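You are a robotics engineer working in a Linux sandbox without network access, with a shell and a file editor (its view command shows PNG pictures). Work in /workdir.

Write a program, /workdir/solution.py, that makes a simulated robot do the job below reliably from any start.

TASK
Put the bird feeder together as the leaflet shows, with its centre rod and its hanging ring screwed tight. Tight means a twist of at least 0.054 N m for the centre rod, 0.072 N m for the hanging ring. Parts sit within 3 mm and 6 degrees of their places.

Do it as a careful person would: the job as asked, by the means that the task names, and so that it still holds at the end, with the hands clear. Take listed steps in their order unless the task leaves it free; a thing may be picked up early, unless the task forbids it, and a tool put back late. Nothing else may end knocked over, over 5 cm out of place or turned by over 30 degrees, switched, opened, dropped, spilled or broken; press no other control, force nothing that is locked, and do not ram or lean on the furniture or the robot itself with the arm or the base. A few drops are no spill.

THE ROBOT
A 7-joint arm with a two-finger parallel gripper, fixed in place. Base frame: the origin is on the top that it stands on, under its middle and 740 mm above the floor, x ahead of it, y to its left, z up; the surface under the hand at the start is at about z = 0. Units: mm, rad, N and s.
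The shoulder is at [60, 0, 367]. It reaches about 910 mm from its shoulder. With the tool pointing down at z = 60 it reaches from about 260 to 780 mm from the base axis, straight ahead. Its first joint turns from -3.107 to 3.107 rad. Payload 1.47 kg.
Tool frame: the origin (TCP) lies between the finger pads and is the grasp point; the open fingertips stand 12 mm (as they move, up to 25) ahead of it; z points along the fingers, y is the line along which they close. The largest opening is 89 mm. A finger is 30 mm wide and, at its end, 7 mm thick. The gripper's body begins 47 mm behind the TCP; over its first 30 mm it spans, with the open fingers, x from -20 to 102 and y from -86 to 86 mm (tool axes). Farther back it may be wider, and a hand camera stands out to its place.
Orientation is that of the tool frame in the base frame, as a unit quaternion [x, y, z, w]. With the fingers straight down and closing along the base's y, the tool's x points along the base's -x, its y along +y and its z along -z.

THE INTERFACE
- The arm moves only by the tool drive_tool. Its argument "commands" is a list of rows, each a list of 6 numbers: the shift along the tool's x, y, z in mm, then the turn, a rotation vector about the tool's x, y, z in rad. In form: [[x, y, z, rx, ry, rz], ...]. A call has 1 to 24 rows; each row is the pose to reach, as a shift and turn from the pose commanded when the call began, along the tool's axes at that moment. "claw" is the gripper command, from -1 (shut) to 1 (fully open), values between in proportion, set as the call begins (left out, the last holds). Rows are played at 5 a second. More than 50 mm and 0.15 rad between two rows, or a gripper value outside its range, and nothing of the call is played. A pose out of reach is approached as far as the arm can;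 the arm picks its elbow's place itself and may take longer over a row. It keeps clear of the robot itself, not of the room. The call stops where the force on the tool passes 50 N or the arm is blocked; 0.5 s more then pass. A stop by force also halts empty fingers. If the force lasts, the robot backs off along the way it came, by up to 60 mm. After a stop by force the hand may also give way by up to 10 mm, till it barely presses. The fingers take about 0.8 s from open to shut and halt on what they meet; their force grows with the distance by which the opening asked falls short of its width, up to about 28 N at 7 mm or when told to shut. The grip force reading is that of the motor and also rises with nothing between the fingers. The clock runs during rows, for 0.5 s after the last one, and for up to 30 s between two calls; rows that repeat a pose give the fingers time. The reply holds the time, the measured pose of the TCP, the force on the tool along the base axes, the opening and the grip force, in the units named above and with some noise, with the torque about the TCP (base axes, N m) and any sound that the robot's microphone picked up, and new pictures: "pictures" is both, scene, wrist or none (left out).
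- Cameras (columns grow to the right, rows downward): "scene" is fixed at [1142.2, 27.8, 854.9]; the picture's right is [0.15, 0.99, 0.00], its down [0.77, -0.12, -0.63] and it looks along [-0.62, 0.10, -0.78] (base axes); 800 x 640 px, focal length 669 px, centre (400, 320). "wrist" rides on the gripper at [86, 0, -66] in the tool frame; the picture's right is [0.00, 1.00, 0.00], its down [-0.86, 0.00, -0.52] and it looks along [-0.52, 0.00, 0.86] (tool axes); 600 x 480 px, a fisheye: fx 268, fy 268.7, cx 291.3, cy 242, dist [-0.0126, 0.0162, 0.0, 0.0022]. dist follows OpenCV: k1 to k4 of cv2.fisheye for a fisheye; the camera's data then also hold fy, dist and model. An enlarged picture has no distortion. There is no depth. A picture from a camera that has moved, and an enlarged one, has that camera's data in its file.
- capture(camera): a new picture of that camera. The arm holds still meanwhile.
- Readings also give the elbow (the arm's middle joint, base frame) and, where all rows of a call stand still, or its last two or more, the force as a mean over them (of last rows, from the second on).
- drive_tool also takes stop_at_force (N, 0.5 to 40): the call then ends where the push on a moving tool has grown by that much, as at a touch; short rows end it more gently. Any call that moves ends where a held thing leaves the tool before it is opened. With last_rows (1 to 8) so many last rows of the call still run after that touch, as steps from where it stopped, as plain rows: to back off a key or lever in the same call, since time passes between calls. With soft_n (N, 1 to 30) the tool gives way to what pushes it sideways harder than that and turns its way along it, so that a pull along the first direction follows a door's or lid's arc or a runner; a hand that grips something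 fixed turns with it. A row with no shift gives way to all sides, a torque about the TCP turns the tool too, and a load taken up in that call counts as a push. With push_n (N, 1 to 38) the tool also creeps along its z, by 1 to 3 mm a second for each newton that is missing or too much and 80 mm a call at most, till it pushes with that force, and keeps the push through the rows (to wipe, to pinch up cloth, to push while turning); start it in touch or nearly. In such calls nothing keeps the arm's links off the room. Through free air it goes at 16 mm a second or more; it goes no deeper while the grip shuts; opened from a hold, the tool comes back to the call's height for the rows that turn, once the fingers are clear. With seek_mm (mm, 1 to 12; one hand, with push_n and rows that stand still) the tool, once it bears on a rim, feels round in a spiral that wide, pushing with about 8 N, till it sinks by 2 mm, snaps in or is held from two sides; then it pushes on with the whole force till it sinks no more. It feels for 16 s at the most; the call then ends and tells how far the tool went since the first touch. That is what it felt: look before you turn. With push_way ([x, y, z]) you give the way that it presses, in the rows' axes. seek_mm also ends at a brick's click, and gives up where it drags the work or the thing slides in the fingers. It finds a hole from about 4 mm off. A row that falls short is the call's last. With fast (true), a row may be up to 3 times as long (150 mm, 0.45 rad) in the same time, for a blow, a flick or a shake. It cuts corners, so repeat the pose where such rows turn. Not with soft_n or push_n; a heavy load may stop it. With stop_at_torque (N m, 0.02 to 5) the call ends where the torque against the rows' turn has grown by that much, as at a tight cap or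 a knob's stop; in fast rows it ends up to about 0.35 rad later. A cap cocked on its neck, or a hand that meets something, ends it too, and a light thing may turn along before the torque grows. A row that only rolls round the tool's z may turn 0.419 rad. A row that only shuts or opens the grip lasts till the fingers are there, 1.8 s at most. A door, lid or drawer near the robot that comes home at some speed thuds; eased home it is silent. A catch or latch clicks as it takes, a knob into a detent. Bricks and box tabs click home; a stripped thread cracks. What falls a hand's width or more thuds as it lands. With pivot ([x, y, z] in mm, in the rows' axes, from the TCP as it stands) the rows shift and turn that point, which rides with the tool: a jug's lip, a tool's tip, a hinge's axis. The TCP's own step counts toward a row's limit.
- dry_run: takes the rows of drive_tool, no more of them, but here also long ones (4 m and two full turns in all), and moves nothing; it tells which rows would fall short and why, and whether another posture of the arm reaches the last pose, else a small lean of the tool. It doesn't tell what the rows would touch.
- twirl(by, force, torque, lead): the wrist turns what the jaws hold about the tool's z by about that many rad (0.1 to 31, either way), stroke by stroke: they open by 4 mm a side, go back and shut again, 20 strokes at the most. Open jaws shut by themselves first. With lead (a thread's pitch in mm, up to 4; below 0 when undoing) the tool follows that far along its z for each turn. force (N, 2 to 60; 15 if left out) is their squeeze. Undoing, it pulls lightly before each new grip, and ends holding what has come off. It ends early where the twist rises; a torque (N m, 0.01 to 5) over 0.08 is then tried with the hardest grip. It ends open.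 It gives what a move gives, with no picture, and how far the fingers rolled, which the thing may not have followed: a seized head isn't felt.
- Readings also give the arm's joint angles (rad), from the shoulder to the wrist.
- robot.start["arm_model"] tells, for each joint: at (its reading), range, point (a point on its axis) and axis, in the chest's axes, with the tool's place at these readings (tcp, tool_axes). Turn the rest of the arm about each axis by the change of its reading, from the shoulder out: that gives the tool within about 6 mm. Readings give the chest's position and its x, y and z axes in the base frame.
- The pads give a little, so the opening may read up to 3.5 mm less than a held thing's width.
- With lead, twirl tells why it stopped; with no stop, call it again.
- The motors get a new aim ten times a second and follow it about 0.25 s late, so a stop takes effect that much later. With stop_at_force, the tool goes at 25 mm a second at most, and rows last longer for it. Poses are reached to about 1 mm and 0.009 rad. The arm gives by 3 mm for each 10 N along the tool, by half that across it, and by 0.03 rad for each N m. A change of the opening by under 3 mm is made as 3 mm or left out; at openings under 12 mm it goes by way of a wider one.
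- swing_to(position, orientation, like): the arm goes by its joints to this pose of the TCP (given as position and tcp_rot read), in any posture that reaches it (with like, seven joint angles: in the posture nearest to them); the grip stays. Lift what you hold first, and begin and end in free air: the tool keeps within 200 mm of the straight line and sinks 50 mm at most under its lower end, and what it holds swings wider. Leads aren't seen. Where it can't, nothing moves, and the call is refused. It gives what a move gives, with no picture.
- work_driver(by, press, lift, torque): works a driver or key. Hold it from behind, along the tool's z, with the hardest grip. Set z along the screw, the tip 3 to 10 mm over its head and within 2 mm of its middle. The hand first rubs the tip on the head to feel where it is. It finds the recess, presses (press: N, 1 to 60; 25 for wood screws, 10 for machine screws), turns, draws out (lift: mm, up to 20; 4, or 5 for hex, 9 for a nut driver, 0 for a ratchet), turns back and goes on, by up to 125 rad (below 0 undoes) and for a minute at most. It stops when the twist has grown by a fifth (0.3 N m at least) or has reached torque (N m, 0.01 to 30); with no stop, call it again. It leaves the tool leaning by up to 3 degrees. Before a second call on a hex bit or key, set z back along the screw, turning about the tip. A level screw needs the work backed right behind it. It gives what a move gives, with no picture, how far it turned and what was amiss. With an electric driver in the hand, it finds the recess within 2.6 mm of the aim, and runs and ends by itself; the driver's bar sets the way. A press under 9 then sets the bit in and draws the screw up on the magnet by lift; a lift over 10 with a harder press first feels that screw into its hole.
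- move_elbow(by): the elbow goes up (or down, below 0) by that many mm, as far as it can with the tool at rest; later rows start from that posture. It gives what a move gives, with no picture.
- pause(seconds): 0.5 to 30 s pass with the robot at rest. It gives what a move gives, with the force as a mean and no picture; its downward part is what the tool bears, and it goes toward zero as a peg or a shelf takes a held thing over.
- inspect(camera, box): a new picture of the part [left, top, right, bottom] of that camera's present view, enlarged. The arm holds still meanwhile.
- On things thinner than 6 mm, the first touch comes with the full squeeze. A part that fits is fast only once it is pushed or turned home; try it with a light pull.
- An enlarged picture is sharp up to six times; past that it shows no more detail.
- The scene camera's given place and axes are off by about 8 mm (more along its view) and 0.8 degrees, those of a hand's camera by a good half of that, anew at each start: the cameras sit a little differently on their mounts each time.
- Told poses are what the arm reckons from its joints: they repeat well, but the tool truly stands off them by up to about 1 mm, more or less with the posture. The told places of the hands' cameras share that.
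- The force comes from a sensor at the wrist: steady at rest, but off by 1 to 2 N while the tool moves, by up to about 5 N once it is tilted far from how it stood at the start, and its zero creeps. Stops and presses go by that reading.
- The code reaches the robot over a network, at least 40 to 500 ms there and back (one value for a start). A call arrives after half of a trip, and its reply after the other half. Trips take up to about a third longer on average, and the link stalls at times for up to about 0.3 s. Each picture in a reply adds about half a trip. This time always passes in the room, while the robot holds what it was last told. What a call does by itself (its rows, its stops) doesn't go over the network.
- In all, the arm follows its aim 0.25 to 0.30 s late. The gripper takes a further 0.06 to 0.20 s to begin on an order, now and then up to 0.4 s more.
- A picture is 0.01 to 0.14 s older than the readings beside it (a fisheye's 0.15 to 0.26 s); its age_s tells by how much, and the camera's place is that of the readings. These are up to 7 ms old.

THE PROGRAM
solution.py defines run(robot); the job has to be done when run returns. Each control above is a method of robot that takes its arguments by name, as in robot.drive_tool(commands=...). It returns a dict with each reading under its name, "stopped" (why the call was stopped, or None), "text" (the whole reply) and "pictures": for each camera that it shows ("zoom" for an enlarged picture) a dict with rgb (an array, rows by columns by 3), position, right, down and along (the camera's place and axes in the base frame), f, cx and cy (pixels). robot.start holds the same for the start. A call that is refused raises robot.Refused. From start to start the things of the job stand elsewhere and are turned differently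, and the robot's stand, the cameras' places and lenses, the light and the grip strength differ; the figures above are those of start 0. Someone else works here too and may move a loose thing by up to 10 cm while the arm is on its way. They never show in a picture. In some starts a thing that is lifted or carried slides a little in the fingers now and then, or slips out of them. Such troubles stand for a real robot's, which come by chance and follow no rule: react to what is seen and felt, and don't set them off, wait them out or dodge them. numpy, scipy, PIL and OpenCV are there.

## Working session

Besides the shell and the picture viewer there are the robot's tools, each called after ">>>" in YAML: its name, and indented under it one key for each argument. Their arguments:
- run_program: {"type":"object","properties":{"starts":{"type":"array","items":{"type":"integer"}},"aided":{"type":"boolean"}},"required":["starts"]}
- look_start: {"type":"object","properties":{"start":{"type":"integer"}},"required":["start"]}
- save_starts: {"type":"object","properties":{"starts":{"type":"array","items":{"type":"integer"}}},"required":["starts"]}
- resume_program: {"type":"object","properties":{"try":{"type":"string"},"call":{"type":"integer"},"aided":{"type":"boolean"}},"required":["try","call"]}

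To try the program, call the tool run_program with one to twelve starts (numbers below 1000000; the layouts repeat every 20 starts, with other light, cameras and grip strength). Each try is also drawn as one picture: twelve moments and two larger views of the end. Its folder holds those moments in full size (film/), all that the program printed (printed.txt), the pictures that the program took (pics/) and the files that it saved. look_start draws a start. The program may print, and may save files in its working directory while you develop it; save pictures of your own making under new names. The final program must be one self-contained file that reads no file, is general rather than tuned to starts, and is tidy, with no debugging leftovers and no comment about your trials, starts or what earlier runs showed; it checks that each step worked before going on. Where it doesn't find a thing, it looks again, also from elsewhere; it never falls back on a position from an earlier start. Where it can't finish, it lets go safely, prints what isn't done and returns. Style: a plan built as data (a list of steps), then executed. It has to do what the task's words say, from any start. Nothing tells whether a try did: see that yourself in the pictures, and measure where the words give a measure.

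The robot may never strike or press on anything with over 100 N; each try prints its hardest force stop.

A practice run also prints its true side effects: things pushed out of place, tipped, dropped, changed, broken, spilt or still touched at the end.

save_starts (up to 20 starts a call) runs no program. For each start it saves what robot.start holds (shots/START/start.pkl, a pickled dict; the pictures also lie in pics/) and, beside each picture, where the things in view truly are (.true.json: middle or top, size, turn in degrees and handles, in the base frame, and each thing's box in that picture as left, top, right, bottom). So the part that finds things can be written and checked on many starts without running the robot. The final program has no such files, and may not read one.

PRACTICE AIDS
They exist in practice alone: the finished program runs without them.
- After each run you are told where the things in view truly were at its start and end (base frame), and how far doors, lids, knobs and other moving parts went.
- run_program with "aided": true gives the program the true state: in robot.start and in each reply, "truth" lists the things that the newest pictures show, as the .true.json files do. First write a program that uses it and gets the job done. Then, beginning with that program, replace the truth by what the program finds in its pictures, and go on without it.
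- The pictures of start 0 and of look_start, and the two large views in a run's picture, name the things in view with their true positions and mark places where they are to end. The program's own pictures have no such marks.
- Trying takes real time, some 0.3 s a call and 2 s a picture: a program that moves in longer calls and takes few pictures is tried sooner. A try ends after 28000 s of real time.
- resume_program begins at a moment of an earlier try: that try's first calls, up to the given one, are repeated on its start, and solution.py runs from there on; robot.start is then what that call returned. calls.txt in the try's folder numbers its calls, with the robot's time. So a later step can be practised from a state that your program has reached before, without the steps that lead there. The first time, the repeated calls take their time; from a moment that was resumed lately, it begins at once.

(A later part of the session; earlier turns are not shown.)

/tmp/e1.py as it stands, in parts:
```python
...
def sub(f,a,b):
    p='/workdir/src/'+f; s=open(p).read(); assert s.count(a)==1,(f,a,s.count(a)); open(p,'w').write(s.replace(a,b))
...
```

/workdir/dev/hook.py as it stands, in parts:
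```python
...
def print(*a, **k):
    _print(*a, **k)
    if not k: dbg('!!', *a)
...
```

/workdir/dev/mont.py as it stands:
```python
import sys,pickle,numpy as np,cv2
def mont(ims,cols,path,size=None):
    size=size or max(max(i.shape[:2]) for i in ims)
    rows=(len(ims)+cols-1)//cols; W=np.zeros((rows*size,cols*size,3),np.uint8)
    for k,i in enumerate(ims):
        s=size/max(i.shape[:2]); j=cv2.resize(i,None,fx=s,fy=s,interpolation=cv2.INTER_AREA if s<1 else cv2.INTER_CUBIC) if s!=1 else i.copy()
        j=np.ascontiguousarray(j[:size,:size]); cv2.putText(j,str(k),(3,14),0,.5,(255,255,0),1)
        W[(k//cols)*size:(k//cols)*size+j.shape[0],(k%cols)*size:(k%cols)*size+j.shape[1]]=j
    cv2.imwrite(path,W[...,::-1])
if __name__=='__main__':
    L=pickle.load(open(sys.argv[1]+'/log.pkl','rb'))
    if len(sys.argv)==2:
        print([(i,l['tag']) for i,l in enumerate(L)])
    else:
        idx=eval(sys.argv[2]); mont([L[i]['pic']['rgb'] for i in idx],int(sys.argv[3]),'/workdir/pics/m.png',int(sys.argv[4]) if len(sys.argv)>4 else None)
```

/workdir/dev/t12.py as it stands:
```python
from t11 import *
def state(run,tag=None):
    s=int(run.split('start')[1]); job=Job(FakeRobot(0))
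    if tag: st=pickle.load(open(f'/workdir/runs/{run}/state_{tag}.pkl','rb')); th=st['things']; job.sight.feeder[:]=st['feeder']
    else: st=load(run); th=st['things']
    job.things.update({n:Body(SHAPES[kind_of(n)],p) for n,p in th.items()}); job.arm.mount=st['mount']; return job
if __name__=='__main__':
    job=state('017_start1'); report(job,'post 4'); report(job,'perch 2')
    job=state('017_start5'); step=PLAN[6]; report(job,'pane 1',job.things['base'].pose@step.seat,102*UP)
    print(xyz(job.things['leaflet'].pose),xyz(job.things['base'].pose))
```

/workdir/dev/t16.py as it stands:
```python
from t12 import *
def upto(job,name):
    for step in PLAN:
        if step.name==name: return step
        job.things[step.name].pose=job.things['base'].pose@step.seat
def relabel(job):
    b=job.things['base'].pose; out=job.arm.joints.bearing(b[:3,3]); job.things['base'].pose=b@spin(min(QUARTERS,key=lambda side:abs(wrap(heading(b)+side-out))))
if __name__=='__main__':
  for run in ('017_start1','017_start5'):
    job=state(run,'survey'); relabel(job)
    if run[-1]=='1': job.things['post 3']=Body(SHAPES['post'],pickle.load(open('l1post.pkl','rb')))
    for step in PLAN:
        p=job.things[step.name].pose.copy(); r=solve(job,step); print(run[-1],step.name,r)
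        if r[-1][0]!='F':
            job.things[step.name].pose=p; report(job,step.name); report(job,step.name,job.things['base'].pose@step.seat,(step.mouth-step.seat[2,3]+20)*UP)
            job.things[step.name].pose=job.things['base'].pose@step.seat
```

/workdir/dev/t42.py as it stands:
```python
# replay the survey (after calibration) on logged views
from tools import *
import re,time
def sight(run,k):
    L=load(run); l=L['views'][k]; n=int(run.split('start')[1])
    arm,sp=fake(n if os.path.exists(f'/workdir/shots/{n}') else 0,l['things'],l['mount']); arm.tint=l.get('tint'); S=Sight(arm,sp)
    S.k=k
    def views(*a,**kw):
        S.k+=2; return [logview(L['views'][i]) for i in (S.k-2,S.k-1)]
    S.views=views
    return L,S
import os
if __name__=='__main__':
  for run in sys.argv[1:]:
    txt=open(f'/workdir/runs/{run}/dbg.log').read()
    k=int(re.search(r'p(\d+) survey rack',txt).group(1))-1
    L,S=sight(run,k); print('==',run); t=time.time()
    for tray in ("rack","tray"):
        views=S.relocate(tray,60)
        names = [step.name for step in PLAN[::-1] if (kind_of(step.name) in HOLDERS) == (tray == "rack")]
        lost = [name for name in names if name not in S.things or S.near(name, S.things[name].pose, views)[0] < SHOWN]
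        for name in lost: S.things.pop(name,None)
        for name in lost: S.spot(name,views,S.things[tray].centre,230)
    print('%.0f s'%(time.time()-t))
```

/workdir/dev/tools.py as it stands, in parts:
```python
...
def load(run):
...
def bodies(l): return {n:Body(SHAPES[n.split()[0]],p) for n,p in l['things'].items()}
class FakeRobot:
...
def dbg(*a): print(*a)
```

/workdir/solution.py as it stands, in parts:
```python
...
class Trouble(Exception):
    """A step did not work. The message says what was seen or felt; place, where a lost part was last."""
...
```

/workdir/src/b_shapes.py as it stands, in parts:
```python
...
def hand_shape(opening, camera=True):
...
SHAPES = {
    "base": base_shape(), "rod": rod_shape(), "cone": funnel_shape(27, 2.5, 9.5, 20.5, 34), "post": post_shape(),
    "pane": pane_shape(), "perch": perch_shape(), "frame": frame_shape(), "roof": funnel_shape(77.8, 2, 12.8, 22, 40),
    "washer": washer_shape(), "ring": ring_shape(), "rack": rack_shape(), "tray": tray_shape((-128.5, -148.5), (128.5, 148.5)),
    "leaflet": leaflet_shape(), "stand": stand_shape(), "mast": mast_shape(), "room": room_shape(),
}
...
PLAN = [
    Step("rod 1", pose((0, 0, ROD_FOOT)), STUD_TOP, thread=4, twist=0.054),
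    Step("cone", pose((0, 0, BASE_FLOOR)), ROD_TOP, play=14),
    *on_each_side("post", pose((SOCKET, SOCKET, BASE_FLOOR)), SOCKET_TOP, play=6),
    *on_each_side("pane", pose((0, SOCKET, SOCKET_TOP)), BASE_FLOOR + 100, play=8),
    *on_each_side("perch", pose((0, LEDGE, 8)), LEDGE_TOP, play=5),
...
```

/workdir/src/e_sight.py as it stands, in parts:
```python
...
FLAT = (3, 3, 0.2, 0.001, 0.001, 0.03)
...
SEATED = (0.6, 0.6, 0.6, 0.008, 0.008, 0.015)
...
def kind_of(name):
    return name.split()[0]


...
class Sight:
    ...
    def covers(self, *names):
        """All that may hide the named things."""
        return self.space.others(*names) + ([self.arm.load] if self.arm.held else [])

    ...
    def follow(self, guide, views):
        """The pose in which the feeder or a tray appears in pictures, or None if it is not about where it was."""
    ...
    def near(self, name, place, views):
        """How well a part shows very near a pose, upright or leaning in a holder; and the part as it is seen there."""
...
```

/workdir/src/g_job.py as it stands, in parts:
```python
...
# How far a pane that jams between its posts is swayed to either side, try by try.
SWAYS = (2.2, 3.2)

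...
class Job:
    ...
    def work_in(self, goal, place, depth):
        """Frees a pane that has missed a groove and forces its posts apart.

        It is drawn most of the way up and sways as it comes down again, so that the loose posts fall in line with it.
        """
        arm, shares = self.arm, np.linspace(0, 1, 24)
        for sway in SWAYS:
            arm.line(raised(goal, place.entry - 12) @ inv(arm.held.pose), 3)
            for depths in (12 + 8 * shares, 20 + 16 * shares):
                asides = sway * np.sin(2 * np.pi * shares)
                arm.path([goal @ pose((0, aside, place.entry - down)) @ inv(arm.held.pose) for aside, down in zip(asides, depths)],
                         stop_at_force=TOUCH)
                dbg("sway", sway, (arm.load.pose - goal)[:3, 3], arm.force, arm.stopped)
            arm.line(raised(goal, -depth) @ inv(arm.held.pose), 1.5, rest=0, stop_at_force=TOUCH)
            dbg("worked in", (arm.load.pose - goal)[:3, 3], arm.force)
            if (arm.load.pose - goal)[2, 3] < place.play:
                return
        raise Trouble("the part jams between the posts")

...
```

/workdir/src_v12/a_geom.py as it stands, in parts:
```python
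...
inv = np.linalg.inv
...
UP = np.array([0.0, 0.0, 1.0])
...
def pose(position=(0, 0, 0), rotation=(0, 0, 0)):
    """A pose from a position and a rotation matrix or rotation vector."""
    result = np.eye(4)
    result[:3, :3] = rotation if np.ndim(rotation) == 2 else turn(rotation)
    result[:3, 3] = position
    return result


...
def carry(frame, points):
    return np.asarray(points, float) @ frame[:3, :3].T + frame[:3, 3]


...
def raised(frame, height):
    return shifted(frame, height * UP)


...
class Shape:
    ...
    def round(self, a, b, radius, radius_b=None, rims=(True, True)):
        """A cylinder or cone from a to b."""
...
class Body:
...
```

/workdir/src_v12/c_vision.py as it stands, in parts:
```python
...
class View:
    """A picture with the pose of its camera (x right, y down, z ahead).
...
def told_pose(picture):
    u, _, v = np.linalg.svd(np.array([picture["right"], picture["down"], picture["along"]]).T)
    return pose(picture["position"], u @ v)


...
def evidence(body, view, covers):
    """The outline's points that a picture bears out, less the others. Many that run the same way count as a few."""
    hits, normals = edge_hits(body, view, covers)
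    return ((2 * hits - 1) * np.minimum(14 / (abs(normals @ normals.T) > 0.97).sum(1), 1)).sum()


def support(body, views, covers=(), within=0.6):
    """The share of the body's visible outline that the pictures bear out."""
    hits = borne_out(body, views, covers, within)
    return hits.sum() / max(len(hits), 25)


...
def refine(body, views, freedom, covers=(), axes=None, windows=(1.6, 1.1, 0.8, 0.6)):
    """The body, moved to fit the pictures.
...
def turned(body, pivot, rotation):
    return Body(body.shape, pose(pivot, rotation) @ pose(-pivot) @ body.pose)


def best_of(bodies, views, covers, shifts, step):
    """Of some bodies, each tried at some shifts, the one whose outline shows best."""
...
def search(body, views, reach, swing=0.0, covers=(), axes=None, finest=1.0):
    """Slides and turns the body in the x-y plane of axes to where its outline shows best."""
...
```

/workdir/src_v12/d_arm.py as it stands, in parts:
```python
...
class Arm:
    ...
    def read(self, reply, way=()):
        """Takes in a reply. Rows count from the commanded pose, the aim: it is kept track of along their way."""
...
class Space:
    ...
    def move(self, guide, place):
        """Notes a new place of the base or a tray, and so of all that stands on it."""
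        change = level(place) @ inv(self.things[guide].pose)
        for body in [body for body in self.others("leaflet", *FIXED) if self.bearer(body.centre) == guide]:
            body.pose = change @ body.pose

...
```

```bash
cd /workdir; python3 - <<'E'
import glob,re,numpy as np
rows=[]
for f in sorted(glob.glob('runs/0[23]*/dbg.log')):
    if int(f[5:8])<25: continue
    T=open(f).read()
    c=re.findall(r'calibrated \[(.*?)\] \[(.*?)\]',T)
    if not c: continue
    bv=[np.array(x.split(),float) for x in re.findall(r'base view [\d.]+ \[(.*?)\]',T)][-4:]
    s=np.array(c[-1][0].split(),float); p=np.array(c[-1][1].split(),float)
    fb=np.array(re.findall(r'follow base ([\d.]+)',T),float)
    if len(fb)<10: continue
    lo=len(re.findall(r' lower ',T))/max(len(re.findall(r' load ',T)),1)
    rows.append((np.percentile(fb,20),f[5:-8],len(c),s.min(),s.mean(),(p[3]-np.mean([b[3] for b in bv])+45)%90-45,lo))
rows.sort()
for r in rows[:14]+rows[len(rows)//2-2:len(rows)//2+2]+rows[-3:]: print('follow20%% %.2f %s tries %d minsup %.2f mean %.2f dyaw %.2f lowers/load %.1f'%r)
A=np.array([(r[0],r[3],r[4],abs(r[5]),r[6]) for r in rows]); print(len(A),np.corrcoef(A.T).round(2)); print(np.percentile(A,[5,25,50,75,95],axis=0).round(2))
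E
cat dev/t26.py | head -40; cat dev/t52.py | head -40
```

```text
follow20% 0.56 025_start21 tries 1 minsup 0.66 mean 0.79 dyaw 0.74 lowers/load 1.6
follow20% 0.57 026_start60 tries 1 minsup 0.67 mean 0.77 dyaw -0.73 lowers/load 1.2
follow20% 0.59 029_start128 tries 1 minsup 0.73 mean 0.85 dyaw 0.24 lowers/load 1.0
follow20% 0.62 025_start44 tries 1 minsup 0.76 mean 0.81 dyaw -0.34 lowers/load 1.1
follow20% 0.62 034_start188 tries 1 minsup 0.78 mean 0.84 dyaw -0.05 lowers/load 0.9
follow20% 0.63 026_start73 tries 1 minsup 0.69 mean 0.79 dyaw 0.08 lowers/load 1.1
follow20% 0.63 028_start128 tries 1 minsup 0.74 mean 0.85 dyaw -0.43 lowers/load 1.2
follow20% 0.63 029_start146 tries 1 minsup 0.74 mean 0.84 dyaw -0.47 lowers/load 1.0
follow20% 0.63 030_start158 tries 1 minsup 0.77 mean 0.84 dyaw -0.39 lowers/load 0.9
follow20% 0.64 026_start70 tries 1 minsup 0.75 mean 0.83 dyaw -0.21 lowers/load 1.2
follow20% 0.64 025_start52 tries 1 minsup 0.73 mean 0.88 dyaw 0.77 lowers/load 1.8
follow20% 0.65 025_start58 tries 1 minsup 0.73 mean 0.86 dyaw -1.09 lowers/load 1.2
follow20% 0.65 028_start137 tries 1 minsup 0.76 mean 0.84 dyaw -0.02 lowers/load 1.1
follow20% 0.65 030_start159 tries 1 minsup 0.80 mean 0.85 dyaw 0.69 lowers/load 1.6
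follow20% 0.69 029_start141 tries 1 minsup 0.75 mean 0.83 dyaw 0.19 lowers/load 2.0
follow20% 0.69 030_start151 tries 1 minsup 0.87 mean 0.89 dyaw 0.12 lowers/load 0.9
follow20% 0.69 030_start156 tries 1 minsup 0.82 mean 0.85 dyaw -0.62 lowers/load 1.1
follow20% 0.69 034_start189 tries 1 minsup 0.74 mean 0.84 dyaw 0.29 lowers/load 1.0
follow20% 0.87 036_start245 tries 1 minsup 0.81 mean 0.88 dyaw -0.24 lowers/load 1.0
follow20% 0.87 035_start220 tries 1 minsup 0.84 mean 0.88 dyaw -0.18 lowers/load 1.0
follow20% 0.88 027_start83 tries 1 minsup 0.77 mean 0.86 dyaw 0.21 lowers/load 1.0
89 [[ 1.    0.34  0.29 -0.16  0.02]
 [ 0.34  1.    0.82 -0.12 -0.23]
 [ 0.29  0.82  1.   -0.03 -0.18]
 [-0.16 -0.12 -0.03  1.    0.2 ]
 [ 0.02 -0.23 -0.18  0.2   1.  ]]
[[0.62 0.68 0.79 0.05 0.93]
 [0.66 0.75 0.84 0.13 1.  ]
 [0.69 0.79 0.86 0.24 1.11]
 [0.73 0.82 0.88 0.39 1.24]
 [0.86 0.85 0.89 0.74 1.98]]
from t12 import *
import tools,builtins
runs=['018_start%d'%s for s in (1,2,3,5,6,8,9)]+['019_start9','017_start0','017_start4']
runs=runs[int(sys.argv[1])::2]; rng=np.random.default_rng(1); msgs=[]
tools.dbg=lambda *a:msgs.append(a)
for run in runs:
    L=load(run); m0=L['views'][2]['mount']; out=[]
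    for k in range(4):
        m=m0 if k==0 else m0@pose(rng.normal(0,4,3),rng.normal(0,.007,3)); msgs.clear()
        job=state(run); job.things.clear(); job.things.update(bodies(L['views'][2])); job.arm.mount=m
        V=[logview(L['views'][i],m) for i in (2,3,4,5)]; it=iter(V); job.sight.views=lambda *a,**k:[next(it)]; job.arm.angles=np.zeros(7)
        try: job.sight.calibrate()
        except Trouble as t: print(run,k,t,msgs); continue
        print(run,k,(inv(m0)@job.arm.mount)[:3,3],(turn_of(inv(m0)@job.arm.mount)*1000).round(1),[a[0][-4:] for a in msgs[:4]],msgs[4][1],flush=True)
# replay the survey on logged views with the present code
from t42 import *
import tools
for run in sys.argv[1:]:
    txt=open(f'/workdir/runs/{run}/dbg.log').read()
    k=int(re.search(r'p(\d+) survey rack',txt).group(1))-1
    L,S=sight(run,k); print('==',run); t=time.time(); msgs=[]; tools.dbg=lambda *a:msgs.append(a)
    for tray in ("rack","tray"):
        views=S.relocate(tray,60)
        names = [step.name for step in PLAN[::-1] if (kind_of(step.name) in HOLDERS) == (tray == "rack")]
        lost = [name for name in names if name not in S.things or S.near(name, S.things[name].pose, views)[0] < SHOWN]
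        for name in lost: S.things.pop(name,None)
        for name in lost:
            msgs.clear(); sh,b=S.spot(name,views,S.things[tray].centre,230)
            if sh>LIKELY: S.things[name]=b
            uns=[m for m in msgs if m[0].startswith('  loose') and not m[2] and float(m[0].split()[1])>.45]
            if tray=='rack' or uns or sh<.6: print('  ',name,'%.2f'%sh,b and xyz(b.pose),'UNSTEADY' if uns else '',*[(m[0].split()[1],m[1].round().tolist()) for m in uns],flush=True)
```

```bash
cd /workdir/dev; cat t96.py | head -30; cat > t100.py <<'E'
# replay the checks after a pane's release on the final run's pictures (mount from the dev run of the same start)
from tools import *
import tools
tools.dbg=lambda *a:None
from PIL import Image
def pic(run,i):
    d=f'/workdir/runs/{run}/pics/{i:03d}_'; f=glob.glob(d+'*.json')[0]; j=json.load(open(f)); j['rgb']=np.array(Image.open(f[:-4]+'png').convert('RGB')); return j
def setup(s,i,npanes):
    L=load(f'038_start{s}'); k=[k for k,l in enumerate(L['views']) if l['tool'] is not None and l['things'] and l['call']>200][3]; l=L['views'][k]
    told=inv(l['tool'])@told_pose(l['pic']); job=Job(FakeRobot(5)); job.arm.mount=l['mount']; job.arm.tint=l['tint']; job.things.update(bodies(l))
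    off=(told_pose(l['pic'])[:3,3]-carry(l['tool'],m0))
    V=[]
    for j in (i,i+1):
        p=pic(f'037_start{s}',j); T=told_pose(p); R=T[:3,:3]@told[:3,:3].T; tool=pose(T[:3,3]-off-R@m0,R)
        V.append(View(p,tool,l['mount'],[Body(hand_shape(17,False),tool)],l['tint']))
    base=job.things['base'].pose; S=job.sight
    for st in PLAN[:6+npanes]:
        job.things[st.name]=Body(SHAPES[kind_of(st.name)],base@st.seat); S.feeder.append(st.name)
    for n in ('pane 1','pane 2','pane 3','pane 4'):
        if n not in S.feeder: job.things.pop(n,None)
    b=refine(search(job.things['base'],V,10,.1),V,FLAT); job.space.move('base',b.pose)
    return job,V
if __name__=='__main__':
  for s,i,n,what in ((1005,295,0,'W'),(1005,348,0,'W'),(1005,371,1,'ok'),(1005,410,2,'W'),(1009,321,0,'W'),(1009,345,1,'ok'),(1009,369,2,'W'),(1011,309,0,'ok'),(1011,335,1,'ok'),(1011,365,2,'W')):
    job,V=setup(s,i,n); S=job.sight; st=PLAN[6+n]; name=st.name
    job.things[name]=Body(SHAPES['pane'],job.things['base'].pose@st.seat)
    frame=S.follow('base',V); frame=job.things['base'].pose if frame is None else frame; place=frame@st.seat; cov=S.covers(name)
    lifted=best_of([Body(SHAPES['pane'],place)],V,cov,np.outer(np.arange(2,86),UP),1.0)
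    res=[S.near(name,at,V) for at in (place,lifted.pose,raised(place,11))]
    posts=[]
    for p in ('post 1','post 2','post 3','post 4'):
        b=Body(SHAPES['post'],frame@[x for x in PLAN if x.name==p][0].seat); x=carry(inv(place),b.centre)
        if abs(x[1])<5:
            c=S.covers(p); ax=np.sign(x[0])*place[:3,1]
            posts.append([round(support(refine(turned(b,carry(b.pose,9*UP),a*ax),V,SEATED,c),V,c),2) for a in (0,.035,.07)])
    print(s,i,what,[('%.2f'%r[0],round((r[1].pose-place)[2,3],1),round(sum(evidence(r[1],v,cov) for v in V))) for r in res],posts,flush=True)
E
timeout 500 python3 t100.py 2>&1 | sed 's/np.float64//g'
```

```text
from t16 import *
def dbg(*a): pass
def at(run,k):
    with open(f'../runs/{run}/log.stream','rb') as f:
        for _ in range(k+1): l=pickle.load(f)
    job=state(run,'survey')
    for n in list(job.things):
        if n not in l['things']: job.things.pop(n)
    for n,p in l['things'].items(): job.things[n]=Body(SHAPES[kind_of(n)],p.copy())
    return job,l
CASES=(('035_start223',95,'pane 4'),('035_start220',63,'post 4'),('035_start224',21,'rod 1'))
if __name__=='__main__':
  for run,k,name in CASES:
    job,l=at(run,k); print(run); report(job,name); print(solve(job,[s for s in PLAN if s.name==name][0]))
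1005 295 W [('0.75', (-0.6), 13), ('0.70', (6.1), 11), ('0.78', (9.1), 21)] [[np.float32(0.86), np.float32(0.94), np.float32(0.95)], [np.float32(0.68), np.float32(0.78), np.float32(0.74)]]
1005 348 W [('0.72', (-0.2), 12), ('0.73', (8.1), 13), ('0.70', (10.4), 9)] [[np.float32(0.85), np.float32(0.95), np.float32(0.97)], [np.float32(0.62), np.float32(0.72), np.float32(0.65)]]
1005 371 ok [('1.00', (-0.5), 36), ('1.00', (1.5), 36), ('0.94', (10.5), 25)] [[np.float32(0.97), np.float32(0.63), np.float32(0.53)], [np.float32(0.92), np.float32(0.48), np.float32(0.42)]]
1005 410 W [('0.96', (0.5), 19), ('0.96', (2.5), 19), ('0.97', (11.3), 27)] [[np.float32(0.63), np.float32(0.94), np.float32(0.79)], [np.float32(0.43), np.float32(0.44), np.float32(0.44)]]
1009 321 W [('1.00', (0.5), 33), ('1.00', (7.0), 35), ('0.97', (11.2), 23)] [[np.float32(0.57), np.float32(0.88), np.float32(0.89)], [np.float32(0.43), np.float32(0.52), np.float32(0.84)]]
1009 345 ok [('1.00', (-0.1), 36), ('1.00', (2.4), 36), ('0.92', (11.0), 25)] [[np.float32(0.91), np.float32(0.65), np.float32(0.47)], [np.float32(0.85), np.float32(0.33), np.float32(0.31)]]
1009 369 W [('1.00', (0.5), 31), ('0.98', (18.6), 35), ('0.98', (11.7), 27)] [[np.float32(0.52), np.float32(0.85), np.float32(0.6)], [np.float32(0.46), np.float32(0.4), np.float32(0.32)]]
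1011 309 ok [('1.00', (0.1), 32), ('0.97', (2.3), 30), ('0.73', (10.5), 10)] [[np.float32(0.83), np.float32(0.74), np.float32(0.77)], [np.float32(0.88), np.float32(0.88), np.float32(0.83)]]
1011 335 ok [('0.86', (-0.2), 19), ('0.84', (2.0), 19), ('0.70', (10.7), 8)] [[np.float32(0.85), np.float32(0.88), np.float32(0.84)], [np.float32(0.89), np.float32(0.81), np.float32(0.7)]]
1011 365 W [('0.72', (1.9), 10), ('0.74', (2.8), 13), ('0.93', (10.8), 26)] [[np.float32(0.88), np.float32(0.98), np.float32(0.96)], [np.float32(0.44), np.float32(0.73), np.float32(0.71)]]
```

```bash
cd /workdir; cat > /tmp/f2.py <<'E'
exec(open('/tmp/e1.py').read().split("sub('d_arm.py'")[0])
sub('b_shapes.py', 'BASE_FLOOR + 100, play=8)', 'BASE_FLOOR + 100, play=6.5)')
sub('g_job.py', 'SWAYS = (2.2, 3.2)', 'SWAYS = (2.2, 2.7)')
sub('g_job.py', '''            if (arm.load.pose - goal)[2, 3] < place.play:
                return
        raise Trouble("the part jams''', '''            if (arm.load.pose - goal)[2, 3] < place.play + 1.5:
                return
        raise Trouble("the part jams''')
E
python3 /tmp/f2.py; ./build.sh; python3 /tmp/unused.py; grep -c "dbg\|pickle\|open(" solution.py; cp -r src src_v13; diff solution_at_0521.py solution.py
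```

```text
2287 solution.py
False False 135 6
0
637c637
<     *on_each_side("pane", pose((0, SOCKET, SOCKET_TOP)), BASE_FLOOR + 100, play=14),
---
>     *on_each_side("pane", pose((0, SOCKET, SOCKET_TOP)), BASE_FLOOR + 100, play=6.5),
1942a1943,1945
> # How far a pane that jams between its posts is swayed to either side, try by try.
> SWAYS = (2.2, 2.7)
> 
2096a2100,2101
>             if arm.held.shape.clear and height < place.entry - 25:
>                 return self.work_in(tried, place, depth)
2100a2106,2122
> 
>     def work_in(self, goal, place, depth):
>         """Frees a pane that has missed a groove and forces its posts apart.
> 
>         It is drawn most of the way up and sways as it comes down again, so that the loose posts fall in line with it.
>         """
>         arm, shares = self.arm, np.linspace(0, 1, 24)
>         for sway in SWAYS:
>             arm.line(raised(goal, place.entry - 12) @ inv(arm.held.pose), 3)
>             for depths in (12 + 8 * shares, 20 + 16 * shares):
>                 asides = sway * np.sin(2 * np.pi * shares)
>                 arm.path([goal @ pose((0, aside, place.entry - down)) @ inv(arm.held.pose) for aside, down in zip(asides, depths)],
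>                          stop_at_force=TOUCH)
>             arm.line(raised(goal, -depth) @ inv(arm.held.pose), 1.5, rest=0, stop_at_force=TOUCH)
>             if (arm.load.pose - goal)[2, 3] < place.play + 1.5:
>                 return
>         raise Trouble("the part jams between the posts")
```

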